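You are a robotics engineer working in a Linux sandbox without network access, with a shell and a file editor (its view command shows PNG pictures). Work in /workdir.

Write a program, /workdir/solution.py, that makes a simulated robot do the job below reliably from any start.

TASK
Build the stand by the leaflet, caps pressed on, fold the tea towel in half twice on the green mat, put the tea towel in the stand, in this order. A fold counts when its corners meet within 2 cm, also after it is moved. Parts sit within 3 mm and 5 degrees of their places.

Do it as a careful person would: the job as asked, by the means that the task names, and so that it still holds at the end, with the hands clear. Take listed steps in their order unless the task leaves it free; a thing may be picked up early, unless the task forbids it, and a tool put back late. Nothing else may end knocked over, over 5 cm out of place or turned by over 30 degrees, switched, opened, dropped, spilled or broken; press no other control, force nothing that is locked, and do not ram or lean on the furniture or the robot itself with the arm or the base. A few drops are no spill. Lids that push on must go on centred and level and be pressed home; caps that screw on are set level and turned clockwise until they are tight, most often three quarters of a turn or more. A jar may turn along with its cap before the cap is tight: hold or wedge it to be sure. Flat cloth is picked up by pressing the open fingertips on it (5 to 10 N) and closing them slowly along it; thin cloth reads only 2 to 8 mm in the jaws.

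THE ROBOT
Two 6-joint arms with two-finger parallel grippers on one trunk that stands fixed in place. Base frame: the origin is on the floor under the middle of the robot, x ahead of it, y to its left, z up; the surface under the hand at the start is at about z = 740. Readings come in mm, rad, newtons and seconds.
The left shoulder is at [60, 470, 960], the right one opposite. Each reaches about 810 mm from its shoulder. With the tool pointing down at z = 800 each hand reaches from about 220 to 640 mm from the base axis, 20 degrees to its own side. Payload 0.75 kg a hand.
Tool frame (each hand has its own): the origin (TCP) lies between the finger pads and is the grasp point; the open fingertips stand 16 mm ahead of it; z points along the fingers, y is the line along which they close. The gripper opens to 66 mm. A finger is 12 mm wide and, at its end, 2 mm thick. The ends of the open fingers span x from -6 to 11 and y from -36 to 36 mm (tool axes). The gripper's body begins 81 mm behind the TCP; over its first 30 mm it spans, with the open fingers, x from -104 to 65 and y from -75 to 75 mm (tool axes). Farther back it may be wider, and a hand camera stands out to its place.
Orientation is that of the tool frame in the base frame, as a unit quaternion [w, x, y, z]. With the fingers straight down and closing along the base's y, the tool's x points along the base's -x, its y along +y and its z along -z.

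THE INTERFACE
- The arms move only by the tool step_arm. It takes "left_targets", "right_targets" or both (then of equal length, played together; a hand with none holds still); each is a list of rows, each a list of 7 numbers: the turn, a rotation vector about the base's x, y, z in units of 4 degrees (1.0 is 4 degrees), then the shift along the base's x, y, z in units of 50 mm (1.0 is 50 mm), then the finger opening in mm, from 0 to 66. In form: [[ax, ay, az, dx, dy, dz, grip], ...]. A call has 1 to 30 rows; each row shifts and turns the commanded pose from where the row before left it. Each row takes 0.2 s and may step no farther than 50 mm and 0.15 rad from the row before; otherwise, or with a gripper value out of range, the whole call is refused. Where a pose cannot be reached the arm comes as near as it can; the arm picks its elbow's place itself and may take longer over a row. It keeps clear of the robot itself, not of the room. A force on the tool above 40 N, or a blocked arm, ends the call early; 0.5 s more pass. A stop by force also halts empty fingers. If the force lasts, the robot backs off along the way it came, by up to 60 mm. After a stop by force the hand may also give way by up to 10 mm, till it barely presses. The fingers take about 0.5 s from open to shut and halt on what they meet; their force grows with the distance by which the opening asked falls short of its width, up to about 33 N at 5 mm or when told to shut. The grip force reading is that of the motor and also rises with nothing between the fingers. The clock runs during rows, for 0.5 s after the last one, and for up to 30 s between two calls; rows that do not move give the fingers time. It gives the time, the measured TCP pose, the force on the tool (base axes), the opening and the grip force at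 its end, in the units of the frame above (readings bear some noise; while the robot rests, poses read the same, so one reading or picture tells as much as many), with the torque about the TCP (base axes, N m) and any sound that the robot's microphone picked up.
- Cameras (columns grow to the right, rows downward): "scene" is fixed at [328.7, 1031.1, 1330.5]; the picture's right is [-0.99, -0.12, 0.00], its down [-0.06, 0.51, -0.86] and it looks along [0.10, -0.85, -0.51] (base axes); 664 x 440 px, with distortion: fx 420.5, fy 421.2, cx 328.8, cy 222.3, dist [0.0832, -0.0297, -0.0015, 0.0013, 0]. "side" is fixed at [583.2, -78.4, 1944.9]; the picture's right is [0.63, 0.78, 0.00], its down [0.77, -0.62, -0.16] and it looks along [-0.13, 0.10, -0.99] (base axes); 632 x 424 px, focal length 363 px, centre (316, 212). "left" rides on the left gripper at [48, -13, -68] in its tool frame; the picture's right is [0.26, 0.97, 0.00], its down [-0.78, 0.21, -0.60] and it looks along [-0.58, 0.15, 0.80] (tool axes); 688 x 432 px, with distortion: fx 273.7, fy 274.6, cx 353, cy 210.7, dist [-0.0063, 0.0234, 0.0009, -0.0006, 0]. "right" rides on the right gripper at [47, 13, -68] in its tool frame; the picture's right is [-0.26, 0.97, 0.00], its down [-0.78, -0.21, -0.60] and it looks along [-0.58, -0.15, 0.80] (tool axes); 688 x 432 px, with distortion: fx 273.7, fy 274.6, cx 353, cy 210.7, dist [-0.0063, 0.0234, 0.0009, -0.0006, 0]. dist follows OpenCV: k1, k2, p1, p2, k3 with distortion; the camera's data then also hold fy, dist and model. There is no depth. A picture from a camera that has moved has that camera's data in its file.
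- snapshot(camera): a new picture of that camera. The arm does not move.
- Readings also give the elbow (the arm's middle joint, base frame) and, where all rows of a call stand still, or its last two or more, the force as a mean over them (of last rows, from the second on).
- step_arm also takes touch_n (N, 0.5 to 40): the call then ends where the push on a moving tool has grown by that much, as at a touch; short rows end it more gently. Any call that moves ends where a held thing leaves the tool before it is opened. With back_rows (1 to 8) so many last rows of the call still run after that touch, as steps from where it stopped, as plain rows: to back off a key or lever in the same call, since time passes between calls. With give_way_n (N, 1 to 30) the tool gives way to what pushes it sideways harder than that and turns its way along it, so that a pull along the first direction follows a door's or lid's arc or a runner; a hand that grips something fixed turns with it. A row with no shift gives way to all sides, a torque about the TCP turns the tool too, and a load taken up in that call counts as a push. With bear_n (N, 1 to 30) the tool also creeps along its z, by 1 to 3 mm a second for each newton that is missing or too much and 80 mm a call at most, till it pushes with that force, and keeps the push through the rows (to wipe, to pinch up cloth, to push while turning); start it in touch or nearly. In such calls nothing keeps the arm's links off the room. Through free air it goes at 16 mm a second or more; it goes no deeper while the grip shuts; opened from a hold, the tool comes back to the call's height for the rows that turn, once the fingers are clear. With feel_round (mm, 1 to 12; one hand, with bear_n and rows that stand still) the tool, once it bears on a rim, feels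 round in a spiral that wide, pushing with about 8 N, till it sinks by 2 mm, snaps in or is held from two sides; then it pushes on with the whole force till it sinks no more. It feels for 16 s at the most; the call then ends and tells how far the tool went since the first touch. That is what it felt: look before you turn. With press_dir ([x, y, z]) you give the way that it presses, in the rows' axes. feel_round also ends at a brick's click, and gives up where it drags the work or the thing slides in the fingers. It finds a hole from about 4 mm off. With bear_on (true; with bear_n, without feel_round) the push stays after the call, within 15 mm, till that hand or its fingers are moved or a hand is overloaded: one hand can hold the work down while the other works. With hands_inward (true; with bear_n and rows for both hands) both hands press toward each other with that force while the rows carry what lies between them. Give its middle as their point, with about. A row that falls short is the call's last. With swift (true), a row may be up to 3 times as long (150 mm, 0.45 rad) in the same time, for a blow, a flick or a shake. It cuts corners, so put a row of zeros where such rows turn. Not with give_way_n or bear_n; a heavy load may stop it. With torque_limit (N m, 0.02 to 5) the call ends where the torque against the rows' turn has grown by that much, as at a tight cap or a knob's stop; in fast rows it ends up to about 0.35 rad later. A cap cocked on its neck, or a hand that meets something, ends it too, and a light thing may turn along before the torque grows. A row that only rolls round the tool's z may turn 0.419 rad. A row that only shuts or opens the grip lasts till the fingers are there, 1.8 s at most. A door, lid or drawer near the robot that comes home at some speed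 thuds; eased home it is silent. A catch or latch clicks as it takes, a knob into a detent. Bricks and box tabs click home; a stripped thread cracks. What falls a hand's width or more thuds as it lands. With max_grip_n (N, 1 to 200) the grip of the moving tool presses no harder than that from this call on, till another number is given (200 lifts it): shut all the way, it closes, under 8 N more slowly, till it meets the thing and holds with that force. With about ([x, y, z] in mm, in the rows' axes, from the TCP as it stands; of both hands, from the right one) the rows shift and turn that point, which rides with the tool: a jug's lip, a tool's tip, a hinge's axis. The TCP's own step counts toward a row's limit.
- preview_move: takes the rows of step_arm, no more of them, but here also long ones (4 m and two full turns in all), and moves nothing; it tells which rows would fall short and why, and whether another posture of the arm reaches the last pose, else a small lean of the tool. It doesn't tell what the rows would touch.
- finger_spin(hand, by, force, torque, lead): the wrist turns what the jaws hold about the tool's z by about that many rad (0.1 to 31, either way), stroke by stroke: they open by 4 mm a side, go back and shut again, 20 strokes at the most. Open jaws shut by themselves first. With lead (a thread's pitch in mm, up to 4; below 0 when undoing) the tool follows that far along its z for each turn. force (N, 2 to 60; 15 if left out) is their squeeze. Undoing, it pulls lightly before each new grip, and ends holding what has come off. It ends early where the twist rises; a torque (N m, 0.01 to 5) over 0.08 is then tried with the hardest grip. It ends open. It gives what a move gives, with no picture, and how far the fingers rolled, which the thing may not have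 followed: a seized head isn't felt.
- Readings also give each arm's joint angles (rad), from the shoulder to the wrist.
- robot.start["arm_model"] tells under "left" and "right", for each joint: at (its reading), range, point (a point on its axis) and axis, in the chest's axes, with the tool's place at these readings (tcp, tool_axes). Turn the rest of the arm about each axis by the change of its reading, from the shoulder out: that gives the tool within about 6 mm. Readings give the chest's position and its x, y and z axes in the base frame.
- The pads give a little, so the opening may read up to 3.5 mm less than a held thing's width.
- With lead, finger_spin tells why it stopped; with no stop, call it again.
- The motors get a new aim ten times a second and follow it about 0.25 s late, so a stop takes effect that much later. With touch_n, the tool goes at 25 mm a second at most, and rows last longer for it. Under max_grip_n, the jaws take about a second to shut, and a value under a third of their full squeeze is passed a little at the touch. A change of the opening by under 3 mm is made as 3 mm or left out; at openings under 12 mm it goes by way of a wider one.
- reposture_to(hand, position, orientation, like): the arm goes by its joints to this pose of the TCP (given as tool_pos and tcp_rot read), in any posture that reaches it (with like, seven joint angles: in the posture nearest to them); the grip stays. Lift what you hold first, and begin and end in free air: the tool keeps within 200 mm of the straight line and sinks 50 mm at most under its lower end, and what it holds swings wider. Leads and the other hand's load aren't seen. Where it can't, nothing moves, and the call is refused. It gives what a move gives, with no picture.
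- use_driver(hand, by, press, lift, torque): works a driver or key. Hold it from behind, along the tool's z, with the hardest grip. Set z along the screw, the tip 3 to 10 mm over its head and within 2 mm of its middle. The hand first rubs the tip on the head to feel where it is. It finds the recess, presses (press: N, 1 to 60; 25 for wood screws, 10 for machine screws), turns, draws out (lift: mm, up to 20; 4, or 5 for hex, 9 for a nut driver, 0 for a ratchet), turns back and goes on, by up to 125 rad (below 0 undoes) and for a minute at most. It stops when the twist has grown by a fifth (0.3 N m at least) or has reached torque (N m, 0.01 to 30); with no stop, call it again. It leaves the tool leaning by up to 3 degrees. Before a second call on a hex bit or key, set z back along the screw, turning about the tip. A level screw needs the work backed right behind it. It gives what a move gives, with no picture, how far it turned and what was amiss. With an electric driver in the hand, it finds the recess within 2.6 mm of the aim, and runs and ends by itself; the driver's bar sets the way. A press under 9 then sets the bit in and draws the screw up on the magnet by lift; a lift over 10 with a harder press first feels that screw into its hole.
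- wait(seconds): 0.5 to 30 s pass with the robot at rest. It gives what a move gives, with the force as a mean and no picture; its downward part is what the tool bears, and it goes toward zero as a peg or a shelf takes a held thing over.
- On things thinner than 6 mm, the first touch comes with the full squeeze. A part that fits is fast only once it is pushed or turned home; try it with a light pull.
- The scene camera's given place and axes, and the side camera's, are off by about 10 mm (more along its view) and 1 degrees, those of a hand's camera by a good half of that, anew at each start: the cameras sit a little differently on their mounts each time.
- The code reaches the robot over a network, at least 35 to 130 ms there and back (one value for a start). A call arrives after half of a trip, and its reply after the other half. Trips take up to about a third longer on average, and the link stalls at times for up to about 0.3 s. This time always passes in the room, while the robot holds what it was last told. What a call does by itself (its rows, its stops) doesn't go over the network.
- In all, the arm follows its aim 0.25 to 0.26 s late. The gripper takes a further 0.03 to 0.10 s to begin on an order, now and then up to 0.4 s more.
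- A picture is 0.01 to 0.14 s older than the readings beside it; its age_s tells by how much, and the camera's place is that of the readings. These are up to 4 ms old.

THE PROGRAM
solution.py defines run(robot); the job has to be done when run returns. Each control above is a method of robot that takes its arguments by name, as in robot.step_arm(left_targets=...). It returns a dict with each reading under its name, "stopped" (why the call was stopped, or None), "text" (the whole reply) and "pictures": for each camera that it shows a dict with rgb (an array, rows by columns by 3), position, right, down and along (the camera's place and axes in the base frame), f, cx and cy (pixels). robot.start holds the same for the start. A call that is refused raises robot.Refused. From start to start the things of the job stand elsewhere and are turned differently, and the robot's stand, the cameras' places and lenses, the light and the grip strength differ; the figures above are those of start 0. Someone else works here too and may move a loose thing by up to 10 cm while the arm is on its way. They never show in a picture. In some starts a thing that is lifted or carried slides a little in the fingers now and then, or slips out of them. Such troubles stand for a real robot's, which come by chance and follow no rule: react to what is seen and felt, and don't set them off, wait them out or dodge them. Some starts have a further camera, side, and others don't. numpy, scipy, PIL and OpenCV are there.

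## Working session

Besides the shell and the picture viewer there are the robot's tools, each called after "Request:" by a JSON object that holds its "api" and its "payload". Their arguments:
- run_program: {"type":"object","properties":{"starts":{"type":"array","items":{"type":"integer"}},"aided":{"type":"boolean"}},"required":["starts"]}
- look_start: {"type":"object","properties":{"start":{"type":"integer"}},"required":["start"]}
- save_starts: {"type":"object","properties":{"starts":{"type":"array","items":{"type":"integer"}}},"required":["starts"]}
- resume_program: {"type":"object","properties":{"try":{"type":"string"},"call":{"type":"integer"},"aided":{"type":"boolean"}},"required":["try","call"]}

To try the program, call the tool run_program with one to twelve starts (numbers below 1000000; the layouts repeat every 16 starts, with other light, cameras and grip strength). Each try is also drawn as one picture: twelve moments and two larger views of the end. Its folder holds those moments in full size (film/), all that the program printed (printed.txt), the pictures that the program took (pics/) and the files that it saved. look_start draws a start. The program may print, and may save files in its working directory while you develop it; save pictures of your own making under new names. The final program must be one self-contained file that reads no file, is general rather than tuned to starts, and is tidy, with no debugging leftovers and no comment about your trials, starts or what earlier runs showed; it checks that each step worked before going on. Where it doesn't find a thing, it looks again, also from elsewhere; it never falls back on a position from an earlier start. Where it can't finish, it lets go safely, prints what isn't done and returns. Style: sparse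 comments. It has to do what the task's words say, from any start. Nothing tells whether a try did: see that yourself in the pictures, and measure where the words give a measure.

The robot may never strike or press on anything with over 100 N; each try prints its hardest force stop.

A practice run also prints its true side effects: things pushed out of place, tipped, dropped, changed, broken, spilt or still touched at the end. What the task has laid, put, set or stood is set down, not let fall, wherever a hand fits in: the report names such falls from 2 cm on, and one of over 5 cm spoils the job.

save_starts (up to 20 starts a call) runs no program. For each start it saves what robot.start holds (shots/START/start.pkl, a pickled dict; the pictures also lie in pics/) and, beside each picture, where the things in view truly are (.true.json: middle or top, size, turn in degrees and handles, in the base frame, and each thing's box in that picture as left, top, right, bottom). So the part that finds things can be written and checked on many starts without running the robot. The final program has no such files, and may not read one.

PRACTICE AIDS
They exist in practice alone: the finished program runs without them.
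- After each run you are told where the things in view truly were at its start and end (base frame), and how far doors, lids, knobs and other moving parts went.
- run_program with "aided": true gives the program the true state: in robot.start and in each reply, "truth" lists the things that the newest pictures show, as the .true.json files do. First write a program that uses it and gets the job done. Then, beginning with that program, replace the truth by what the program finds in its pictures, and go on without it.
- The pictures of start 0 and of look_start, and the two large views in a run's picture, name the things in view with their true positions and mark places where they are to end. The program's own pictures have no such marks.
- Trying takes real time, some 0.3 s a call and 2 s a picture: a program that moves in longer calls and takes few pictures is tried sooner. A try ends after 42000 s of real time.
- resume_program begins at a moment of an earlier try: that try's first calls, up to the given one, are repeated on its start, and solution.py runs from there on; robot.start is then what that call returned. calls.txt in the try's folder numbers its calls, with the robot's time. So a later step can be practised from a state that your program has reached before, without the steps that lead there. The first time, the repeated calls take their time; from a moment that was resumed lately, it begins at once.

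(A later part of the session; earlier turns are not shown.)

```bash
cd /workdir/dev
for d in ../runs/133_* ../runs/127_*; do echo -n "${d: -3} "; grep "^STAND" $d/log.txt | sed 's/.*\] *-\?[0-9.]* \([0-9.]*\) moved.*/\1/' | awk '{printf "%2.0f ",100*$1}'; echo; done; grep "^STAND" ../runs/133_start184/log.txt | tail -4; cat ../src/d_fit.py
```

```text
176 86 78 79 78 76 67 69 76 85 85 71 76 77 76 73 
177 86 86 77 78 77 74 70 78 83 80 85 83 77 82 
178 77 77 80 83 73 67 71 70 67 65 73 72 81 83 81 89 91 
179 77 79 76 66 61 67 74 70 66 79 83 70 74 
180 89 82 83 80 86 74 79 67 76 73 79 64 80 76 
181 81 81 71 66 62 69 
182 87 88 86 77 79 82 81 83 80 81 80 79 79 78 77 77 79 75 78 74 71 
183 75 74 72 65 78 69 70 75 71 70 
184 85 84 73 74 71 67 72 64 65 66 66 69 53 61 53 59 
185 77 77 74 67 66 60 69 63 69 69 74 71 67 65 74 81 
190 86 84 77 76 78 72 70 72 76 76 77 78 73 79 70 68 
191 80 80 78 64 64 61 72 75 67 73 72 77 73 72 74 
161 88 90 87 79 82 79 75 82 87 86 86 85 78 85 
162 91 76 90 77 81 76 70 77 66 83 74 88 86 81 81 93 72 83 93 
163 86 81 87 88 86 85 85 76 80 76 85 74 81 79 
164 92 91 83 83 83 79 78 81 85 89 84 76 84 88 
165 82 88 77 69 78 72 74 76 84 82 72 87 87 72 91 
166 88 86 85 86 86 86 80 80 79 78 74 71 73 74 76 75 72 62 72 
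167 87 88 88 89 78 82 82 82 80 78 84 79 80 81 68 74 68 
168 72 73 78 74 80 77 77 74 82 76 63 71 79 72 62 76 66 72 73 77 78 
169 80 84 75 78 76 76 73 74 76 77 74 74 79 73 70 76 
170 83 80 83 85 74 76 71 78 74 71 73 80 84 71 82 70 80 79 84 
172 88 82 85 86 86 87 87 84 81 82 77 82 79 78 78 81 81 81 73 75 81 81 80 79 77 73 
173 78 83 72 79 74 72 71 68 77 77 76 74 67 80 78 
STAND [ 431.91 -392.17  750.64] 20.95 0.52646804 moved [-0.68 -0.31  0.03] [-0.02  0.04  0.08]
STAND [ 431.99 -392.14  750.83] 20.84 0.608067 moved [ 0.11 -0.3  -0.35] [-0.02  0.05 -0.07]
STAND [ 432.44 -392.3   750.52] 20.82 0.53414583 moved [ 0.37 -0.31 -0.31] [-0.01  0.01 -0.02]
STAND [ 431.94 -391.85  750.46] 20.63 0.58705896 moved [-0.36  0.13 -0.53] [-0.04  0.01 -0.18]


# ---------------------------------------------------------------- fitting shapes to edges

class Shape:
    """Blocks (low, high), upright rods (x, y, foot, top, radius) and level rings (x, y, z, radius).

    Screens are blocks that only hide.
    """

    def __init__(self, blocks=(), rods=(), rings=(), screens=()):
        self.blocks, self.screens = np.reshape(blocks, (-1, 2, 3)), np.reshape(screens, (-1, 2, 3))
        self.rods, self.rings = rods, rings
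        self.corners = [list(itertools.product(np.linspace(low[0], high[0], 15), *zip(low[1:], high[1:])))
                        for low, high in self.blocks]

    def edges(self, eye):
        """Points on the edges that eye sees, with their directions and the points of close parallel edges."""
        found = []

        def add(points, ways, owner=None, beside=None):
            others = [block for k, block in enumerate(self.blocks) if k != owner] + list(self.screens)
            free = ~hidden(points, eye, others)
            beside = points + 1e3 if beside is None else beside
            found.append(np.stack(np.broadcast_arrays(points, ways, beside), 1)[free])

        for k, (low, high) in enumerate(self.blocks):
            for along, side in itertools.product((0, 1), (0, 1)):
                across, steps = 1 - along, np.arange(low[along] + 2.5, high[along] - 2, 4.0)
                top = np.tile([low, high][side], (len(steps), 1)).astype(float)
                top[:, along], top[:, 2] = steps, high[2]
                faces = (eye[across] - top[0, across]) * (2 * side - 1) > 0
                add(top, np.eye(3)[along], k, top - (high - low) * UP if faces else None)
        for x, y, foot, top, radius in self.rods:
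            away = bearing(np.array([x, y]) - eye[:2])
            spread = np.arccos(min(radius / max(norm(eye[:2] - [x, y]), 1e-6), 1))
            if spread > 1:
                for side in (-1, 1):
                    heights = np.arange(foot + 3, top - 1, 2.5)[:, None]
                    add([x, y, 0] + radius * toward(away + side * (np.pi - spread)) + heights * UP, UP)
            turns = away + (np.pi - spread) * np.linspace(-1, 1, 12)
            add(*ring(x, y, top - 1, radius, turns))
        for x, y, z, radius in self.rings:
            add(*ring(x, y, z, radius, np.linspace(0, 2 * np.pi, int(4 * radius), endpoint=False)), 0)
        return np.concatenate(found).transpose(1, 0, 2)


def ring(x, y, z, radius, turns):
    out = np.array([toward(turn) for turn in turns])
    return [x, y, z] + radius * out, np.cross(UP, out)


def hidden(points, eye, blocks, margin=0.8):
    out = np.zeros(len(points), bool)
    way = np.where(np.abs(eye - points) < 1e-6, 1e-6, eye - points)
    for low, high in blocks:
        first, second = (low - margin - points) / way, (high + margin - points) / way
        enters, leaves = np.minimum(first, second).max(1), np.maximum(first, second).min(1)
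        out |= (enters < leaves) & (leaves > 0)
    return out


def nudge(pose, change):
    """The pose shifted (mm) and turned (degrees) about its own axes."""
    return pose @ frame(change[:3], spin(rad(change[3:])))


def edge_profiles(shape, pose, shot, reach):
    """Contrast across each edge point in view, and how a change of the pose moves the point across."""
    points, ways, beside = shape.edges(apply(inverse(pose), shot.camera[:3, 3]))
    pixels = shot.project(apply(pose, points))
    ways = shot.project(apply(pose, points + 0.1 * ways)) - pixels
    ways /= np.maximum(norm(ways, axis=1, keepdims=True), 1e-9)
    across = ways[:, ::-1] * [-1, 1]
    gap = np.abs(((shot.project(apply(pose, beside)) - pixels) * across).sum(1))
    seen = (lookup(shot.clear, pixels, cv2.INTER_NEAREST) > 0) & ((gap > 2.5) | (gap < 0.4))
    if not seen.any():
        return np.zeros((0, 4 * reach + 1)), np.zeros((0, 6)), points[seen]
    points, pixels, ways, across = points[seen], pixels[seen], ways[seen], across[seen]
    steps = np.arange(-2 * reach - 1, 2 * reach + 2) / 2
    line = pixels[:, None] + steps[:, None] * across[:, None]
    colours = sum(lookup(shot.smooth, line + along * ways[:, None]) for along in (-0.8, 0.8)) / 2
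    contrast = norm(colours[:, 2:] - colours[:, :-2], axis=2) / (colours.mean((1, 2))[:, None] + 40)
    contrast *= lookup(shot.clear, line[:, 1:-1], cv2.INTER_NEAREST)
    moves = [((shot.project(apply(nudge(pose, 0.01 * axis), points)) - pixels) * across).sum(1) / 0.01 for axis in np.eye(6)]
    return contrast, np.transpose(moves), points


def edge_offsets(contrast, width):
    """Pixels to the best edge near each profile's middle, and its weight."""
    steps = (np.arange(contrast.shape[1]) - contrast.shape[1] // 2) / 2
    peak = np.pad((contrast[:, 1:-1] >= contrast[:, :-2]) & (contrast[:, 1:-1] > contrast[:, 2:]), ((0, 0), (1, 1)))
    merit = peak * np.sqrt(contrast) * np.exp(-0.5 * (steps / width) ** 2)
    rows, best = np.arange(len(contrast)), np.clip(merit.argmax(1), 1, len(steps) - 2)
    before, at, after = (contrast[rows, best + k] for k in (-1, 0, 1))
    offsets = steps[best] + 0.25 * (after - before) / np.maximum(2 * at - before - after, 1e-6) * peak[rows, best]
    return offsets, peak[rows, best] * at ** 2 / (at ** 2 + 0.06 ** 2)


def search(shape, pose, shots, spread, count=6000):
    """The pose within spread (mm and degrees, own axes) whose edges lie best on those of the pictures."""
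    trials = np.random.default_rng(0).uniform(-1, 1, (count, 6)) * spread
    contrast, moves, _ = (np.concatenate(part) for part in zip(*(edge_profiles(shape, pose, shot, 24) for shot in shots)))
    if len(contrast) < 10:
        return pose
    merit = np.pad(cv2.GaussianBlur(contrast ** 2 / (contrast ** 2 + 0.08 ** 2), (9, 1), 0), ((0, 0), (1, 1)))
    rows, best = np.arange(0, len(merit), len(merit) // 300 + 1), np.zeros(6)
    for share in (1.0, 0.3):
        changes = best + share * trials
        columns = np.clip((2 * changes @ moves[rows].T).round().astype(int) + merit.shape[1] // 2, 0, merit.shape[1] - 1)
        best = changes[merit[rows, columns].sum(1).argmax()]
    return nudge(pose, best)


def fit(shape, pose, shots, spread):
    """Refines a pose that is right to some pixels; returns it and the share of its edges that the pictures bear out."""
    total, support = np.zeros(6), 0.0
    for width in (2.0, 1.5, 1.0, 0.8):
        contrast, moves, _ = (np.concatenate(part) for part in zip(*(edge_profiles(shape, pose, shot, 4) for shot in shots)))
        if len(contrast) < 10:
            return pose, 0.0
        offsets, weights = edge_offsets(contrast, width)
        moves, change = moves * spread, np.zeros(6)
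        for _ in range(4):
            trust = weights / (1 + (2 * (offsets - moves @ change) / width) ** 2)
            change = np.linalg.solve((moves.T * trust) @ moves + np.eye(6), (moves.T * trust) @ offsets - total)
        pose, total = nudge(pose, change * spread), total + change
        support = np.mean(weights * (np.abs(offsets - moves @ change) < 1))
    return pose, support
```

```bash
cd /workdir/dev; S=0.7 COLS=3 python3 t68.py 133_start181:towel:0,6,12 133_start181:bar:2 133_start183:bar:-1,-2
```

```text
(no output)
```

View /workdir/view/a.png

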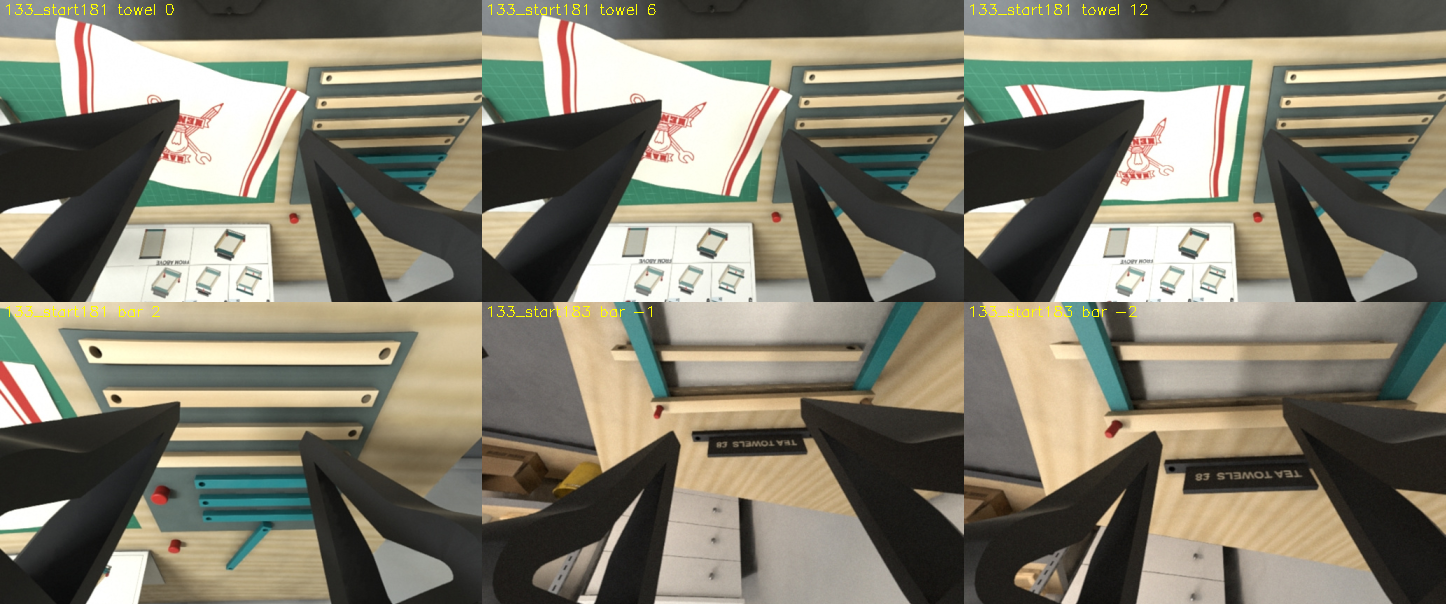

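```bash
cd /workdir/dev; python3 - <<'E'
from lib import *
r='133_start181'
S=shots(r)
for s in S:
    if 135<s.n<160 and s.truth:
        print(s.n,s.tag,[(t['centre'],t.get('turn')) for t in s.truth if t['name']=='long slat'][:1])
a=[s for s in S if s.arm.name=='left'][-1].arm
for e in records(r,'step'):
    if 143<=e[1]<=151 :
        n,aim,read,f=e[2][0][:4]
        print(e[1],n,apply(a.fk(read+a.offsets(read)),TIP*UP),f)
Q=[s for s in S if s.tag=='survey' and 150<s.n<160]+[s for s in S if s.tag=='survey' and 407<s.n<413]
Q=[Q[0],Q[1],Q[-2]]+[s for s in shots('133_start183','survey') if 233<s.n<275][-3:]
grid([s.rgb for s in Q],cols=3,scale=0.7,labels=[s.n for s in Q])
E
sed -n 144,151p ../runs/133_start181/calls.txt | cut -c1-150
```

```text
136 survey [([338.0, 315.0, 754.0], None)]
138 survey [([338.0, 315.0, 754.0], None)]
140 survey [([338.0, 315.0, 754.0], None)]
142 bar [([338.0, 315.0, 754.0], None)]
155 survey [([337.0, 286.0, 758.0], None)]
157 survey [([337.0, 286.0, 758.0], None)]
159 survey [([337.0, 286.0, 758.0], None)]
144 left [344.65 318.25 867.28] [ 0.3  0.3 -1.2]
145 left [327.34 317.77 773.78] [0.7 0.  1.1]
146 left [327.3  318.26 759.93] [-2.7  2.8 16.7]
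147 left [327.71 319.61 749.27] [ 1.3 -0.5  1.3]
148 left [326.27 319.28 749.21] [1.1 1.1 8. ]
149 left [322.39 319.41 749.04] [-5.6  1.9 14.2]
150 left [325.73 317.2  777.15] [-0.8 -0.3 -2.9]
144 227.1 s step_arm
145 230.9 s step_arm
146 232.1 s step_arm
147 233.2 s step_arm
148 234.2 s step_arm
149 235.2 s step_arm
150 236.4 s step_arm
151 236.4 s snapshot
```

View /workdir/view/a.png

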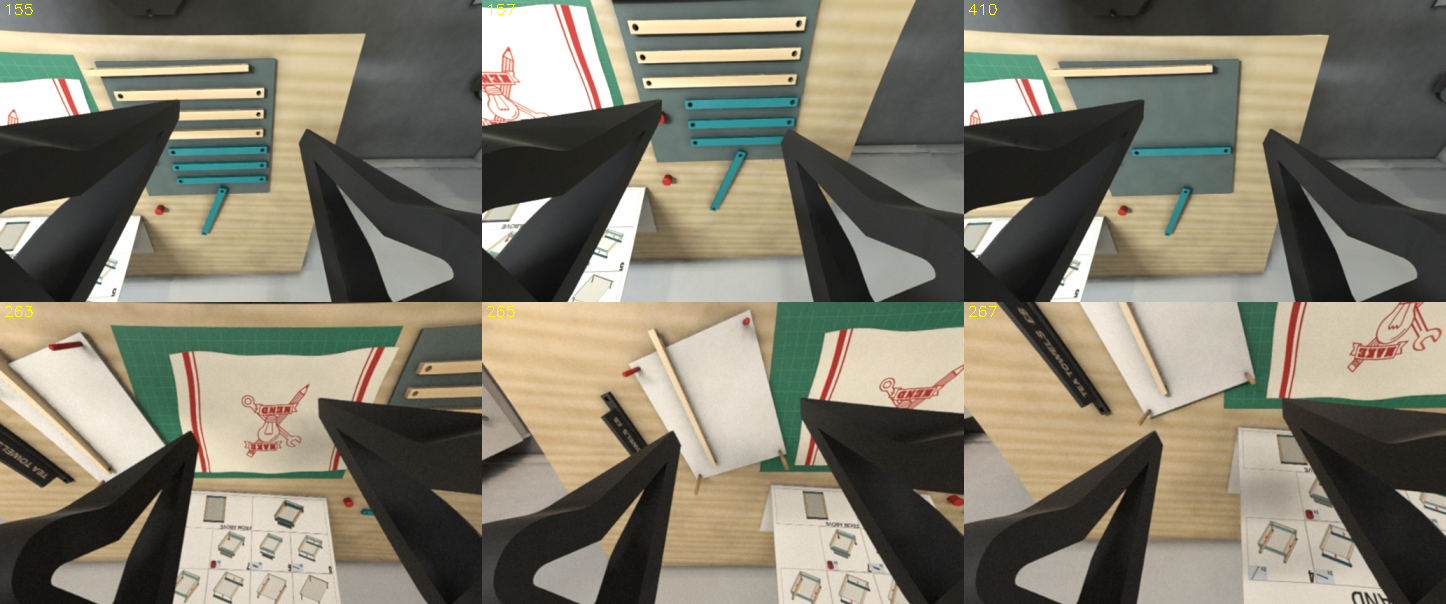

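```bash
cd /workdir/dev; for d in ../runs/122_* ../runs/127_* ../runs/133_* ../runs/079_* ../runs/076_*; do grep "^TROUBLE" $d/log.txt | sed "s/^TROUBLE/${d##*/}/; s/a move was stopped: stopped in//; s/; the commanded pose is now the measured one//; s/move_together//; s/(the readings.*stop)//" | awk '{k=$3$4$5$6$7$8$9$10; if(!(k in s)){print; s[k]=1}}' | cut -c1-150; done; grep -c "^TAKE" ../runs/12[27]_*/log.txt ../runs/133_*/log.txt | awk -F: '{s+=$2} END{print s, "takes"}'
```

```text
122_start144 520  row 5 (right hand): the held thing left the tool | add mount check_stand look travel move 
122_start144 946 a cap is not home | add_cap
122_start145 1023 the left arm cannot reach [643. 339. 761.] | add pass_slat bring_near drag  follow
122_start145 1090 a short slat is not where it was | add pass_slat measure
122_start146 286 a long slat sticks on its dowels | add mount
122_start146 799  row 7 (right hand): the held thing left the tool | add mount check_stand look travel move 
122_start146 1081  row 5 (right hand): the held thing left the tool | add mount check_stand look travel move 
122_start147 779 a cap does not go on its dowel | add_cap set_cap
122_start147 840 a cap or its dowel is not where it was | add_cap set_cap over_dowel
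122_start147 954  row 3 (right hand): the force on the tool passed its limit at 44 N  | add_cap move 
122_start147 1017 the left hand missed a cap | add_cap set_cap pass_cap take_upright_cap take_cap
122_start147 1064 the left arm cannot reach [476. 158. 805.] | add_cap set_cap pass_cap put travel move  follow
122_start147 1116 the left arm cannot reach [427. 124. 804.] | add_cap set_cap pass_cap put travel move  follow
122_start147 1168 the left arm cannot reach [416. 115. 804.] | add_cap set_cap pass_cap put travel move  follow
122_start148 589 a cap or its dowel is not where it was | add_cap set_cap over_dowel
122_start148 704 the left arm cannot reach [279.  16. 780.] | add_cap set_cap pass_cap put travel move  follow
122_start148 755 the left arm cannot reach [279.  15. 780.] | add_cap set_cap pass_cap put travel move  follow
122_start148 807 the left arm cannot reach [402. 109. 805.] | add_cap set_cap pass_cap put travel move  follow
122_start149 184 a long slat is not in its place | add
122_start149 285 a long slat sticks on its dowels | add mount
122_start149 328  row 7 (left hand): the held thing left the tool | add pass_slat lay_on_swap put travel move 
122_start151 642  row 6 (left hand): the held thing left the tool | add pass_slat lay_on_swap put travel move 
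122_start151 1047 the right arm cannot reach [ 633. -414.  927.] | add_cap set_cap pass_cap measure_cap look travel move  follow
122_start151 1082 the right arm cannot reach [ 616. -296.  934.] | add_cap set_cap pass_cap measure_cap look travel move  follow
122_start151 1201 the left arm cannot reach [271. -28. 786.] | add_cap set_cap pass_cap put travel move  follow
122_start151 1275 the right arm cannot reach [ 616. -295.  934.] | add_cap set_cap pass_cap measure_cap look travel move  follow
122_start151 1322 the left arm cannot reach [271. -28. 764.] | add_cap set_cap pass_cap put lower move  follow
122_start152 1029 a cap is not home | add_cap
122_start155 432 the left hand missed a long slat | add pass_slat take
122_start155 751 a cap or its dowel is not where it was | add_cap set_cap over_dowel
122_start158 712 a cap does not go on its dowel | add_cap set_cap
122_start158 1092 the right hand missed the towel | stow take_closed_corner
122_start159 186 a long slat is not in its place | add
122_start159 293 a long slat sticks on its dowels | add mount
122_start159 336  row 5 (left hand): the held thing left the tool | add pass_slat lay_on_swap put travel move 
127_start165 301  row 5 (right hand): the held thing left the tool | add mount check_stand look travel move 
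127_start165 374  row 7 (left hand): the held thing left the tool | add pass_slat lay_on_swap put travel move 
127_start165 815  row 9 (right hand): the held thing left the tool | add mount check_stand look travel move 
127_start165 827 a price board is not where it was | add take_to_mount measure
127_start166 153  row 9 (left hand): the held thing left the tool | add pass_slat lay_on_swap put travel move 
127_start166 326  row 4 (right hand): the held thing left the tool | add mount check_stand look travel move 
127_start166 441  row 5 (right hand): the held thing left the tool | add mount check_stand look travel move 
127_start166 522 the left hand missed a short slat | add pass_slat take
127_start167 739 a cap did not stay on its dowel | add_cap
127_start167 825 a cap or its dowel is not where it was | add_cap set_cap over_dowel
127_start168 679 the left hand missed a long slat | add pass_slat take
127_start170 420 the left hand missed a long slat | add pass_slat take
127_start170 981 the towel does not lie open | fold_lengthwise square_towel
127_start172 767  row 5 (right hand): the held thing left the tool | add mount check_stand look travel move 
127_start173 570  row 5 (left hand): the held thing left the tool | add pass_slat lay_on_swap put travel move 
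133_start176 240 the right hand missed a long slat | add take_to_mount take
133_start176 1079  row 3 (right hand): the force on the tool passed its limit at 49 N  | tidy steer move 
133_start179 991  row 3 (right hand): the force on the tool passed its limit at 42 N  | tidy steer move 
133_start179 1025  row 2 (right hand): the force on the tool passed its limit at 40 N  | tidy steer 
133_start181 150 the left hand missed a long slat | add pass_slat take
133_start181 418 no long slat was found | add pass_slat
133_start182 889 the left hand missed a cap | add_cap set_cap pass_cap take_upright_cap take_cap
133_start183 233  row 8 (right hand): the held thing left the tool | add mount travel move 
133_start183 403 the left hand missed a long slat | add pass_slat take
133_start183 630 a long slat is not where it was | add pass_slat measure
133_start184 742 the stand was not found | add_cap measure_stand
133_start184 766 a cap is not home | add_cap
133_start191 167 the right hand missed a long slat | add take_to_mount take
133_start191 209  row 6 (right hand): the held thing left the tool | add pass_slat lay_on_swap put travel move 
079_start22 520 a cap is not where it was | add_cap set_cap pass_cap measure_cap
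079_start22 727 the towel does not lie open | fold_lengthwise square_towel
079_start25 723 a price board does not lie in the hand as it should | add take_to_mount
079_start27 287 a long slat is not where it was | add take_to_mount measure
079_start27 758 no long slat was found | add pass_slat
079_start28 740 a cap did not stay on its dowel | add_cap
079_start28 855 no cap was found | add_cap set_cap pass_cap
076_start22 555 a cap did not stay on its dowel | add_cap
076_start22 689 no cap was found | add_cap set_cap pass_cap
076_start25 456 the stand was not found | add mount measure_stand
076_start25 498 a long slat is not where it was | add pass_slat measure
076_start27 94 a price board is not where it was | park_board measure
076_start28 658 a long slat does not go on its dowels | add
076_start28 700 the right hand missed a long slat | add take_to_mount take
076_start28 736 a long slat is not where it was | add pass_slat measure
929 takes
```

```bash
cd /workdir && ls && wc -l src/*
```

```text
dev
pics
runs
shots
solution.py
src
start0
view
   116 src/a_geom.py
   314 src/b_arm.py
   220 src/c_shot.py
   129 src/d_fit.py
   354 src/e_find.py
   128 src/f_hand.py
   471 src/g_build.py
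   470 src/h_towel.py
    44 src/i_run.py
  2246 total
```

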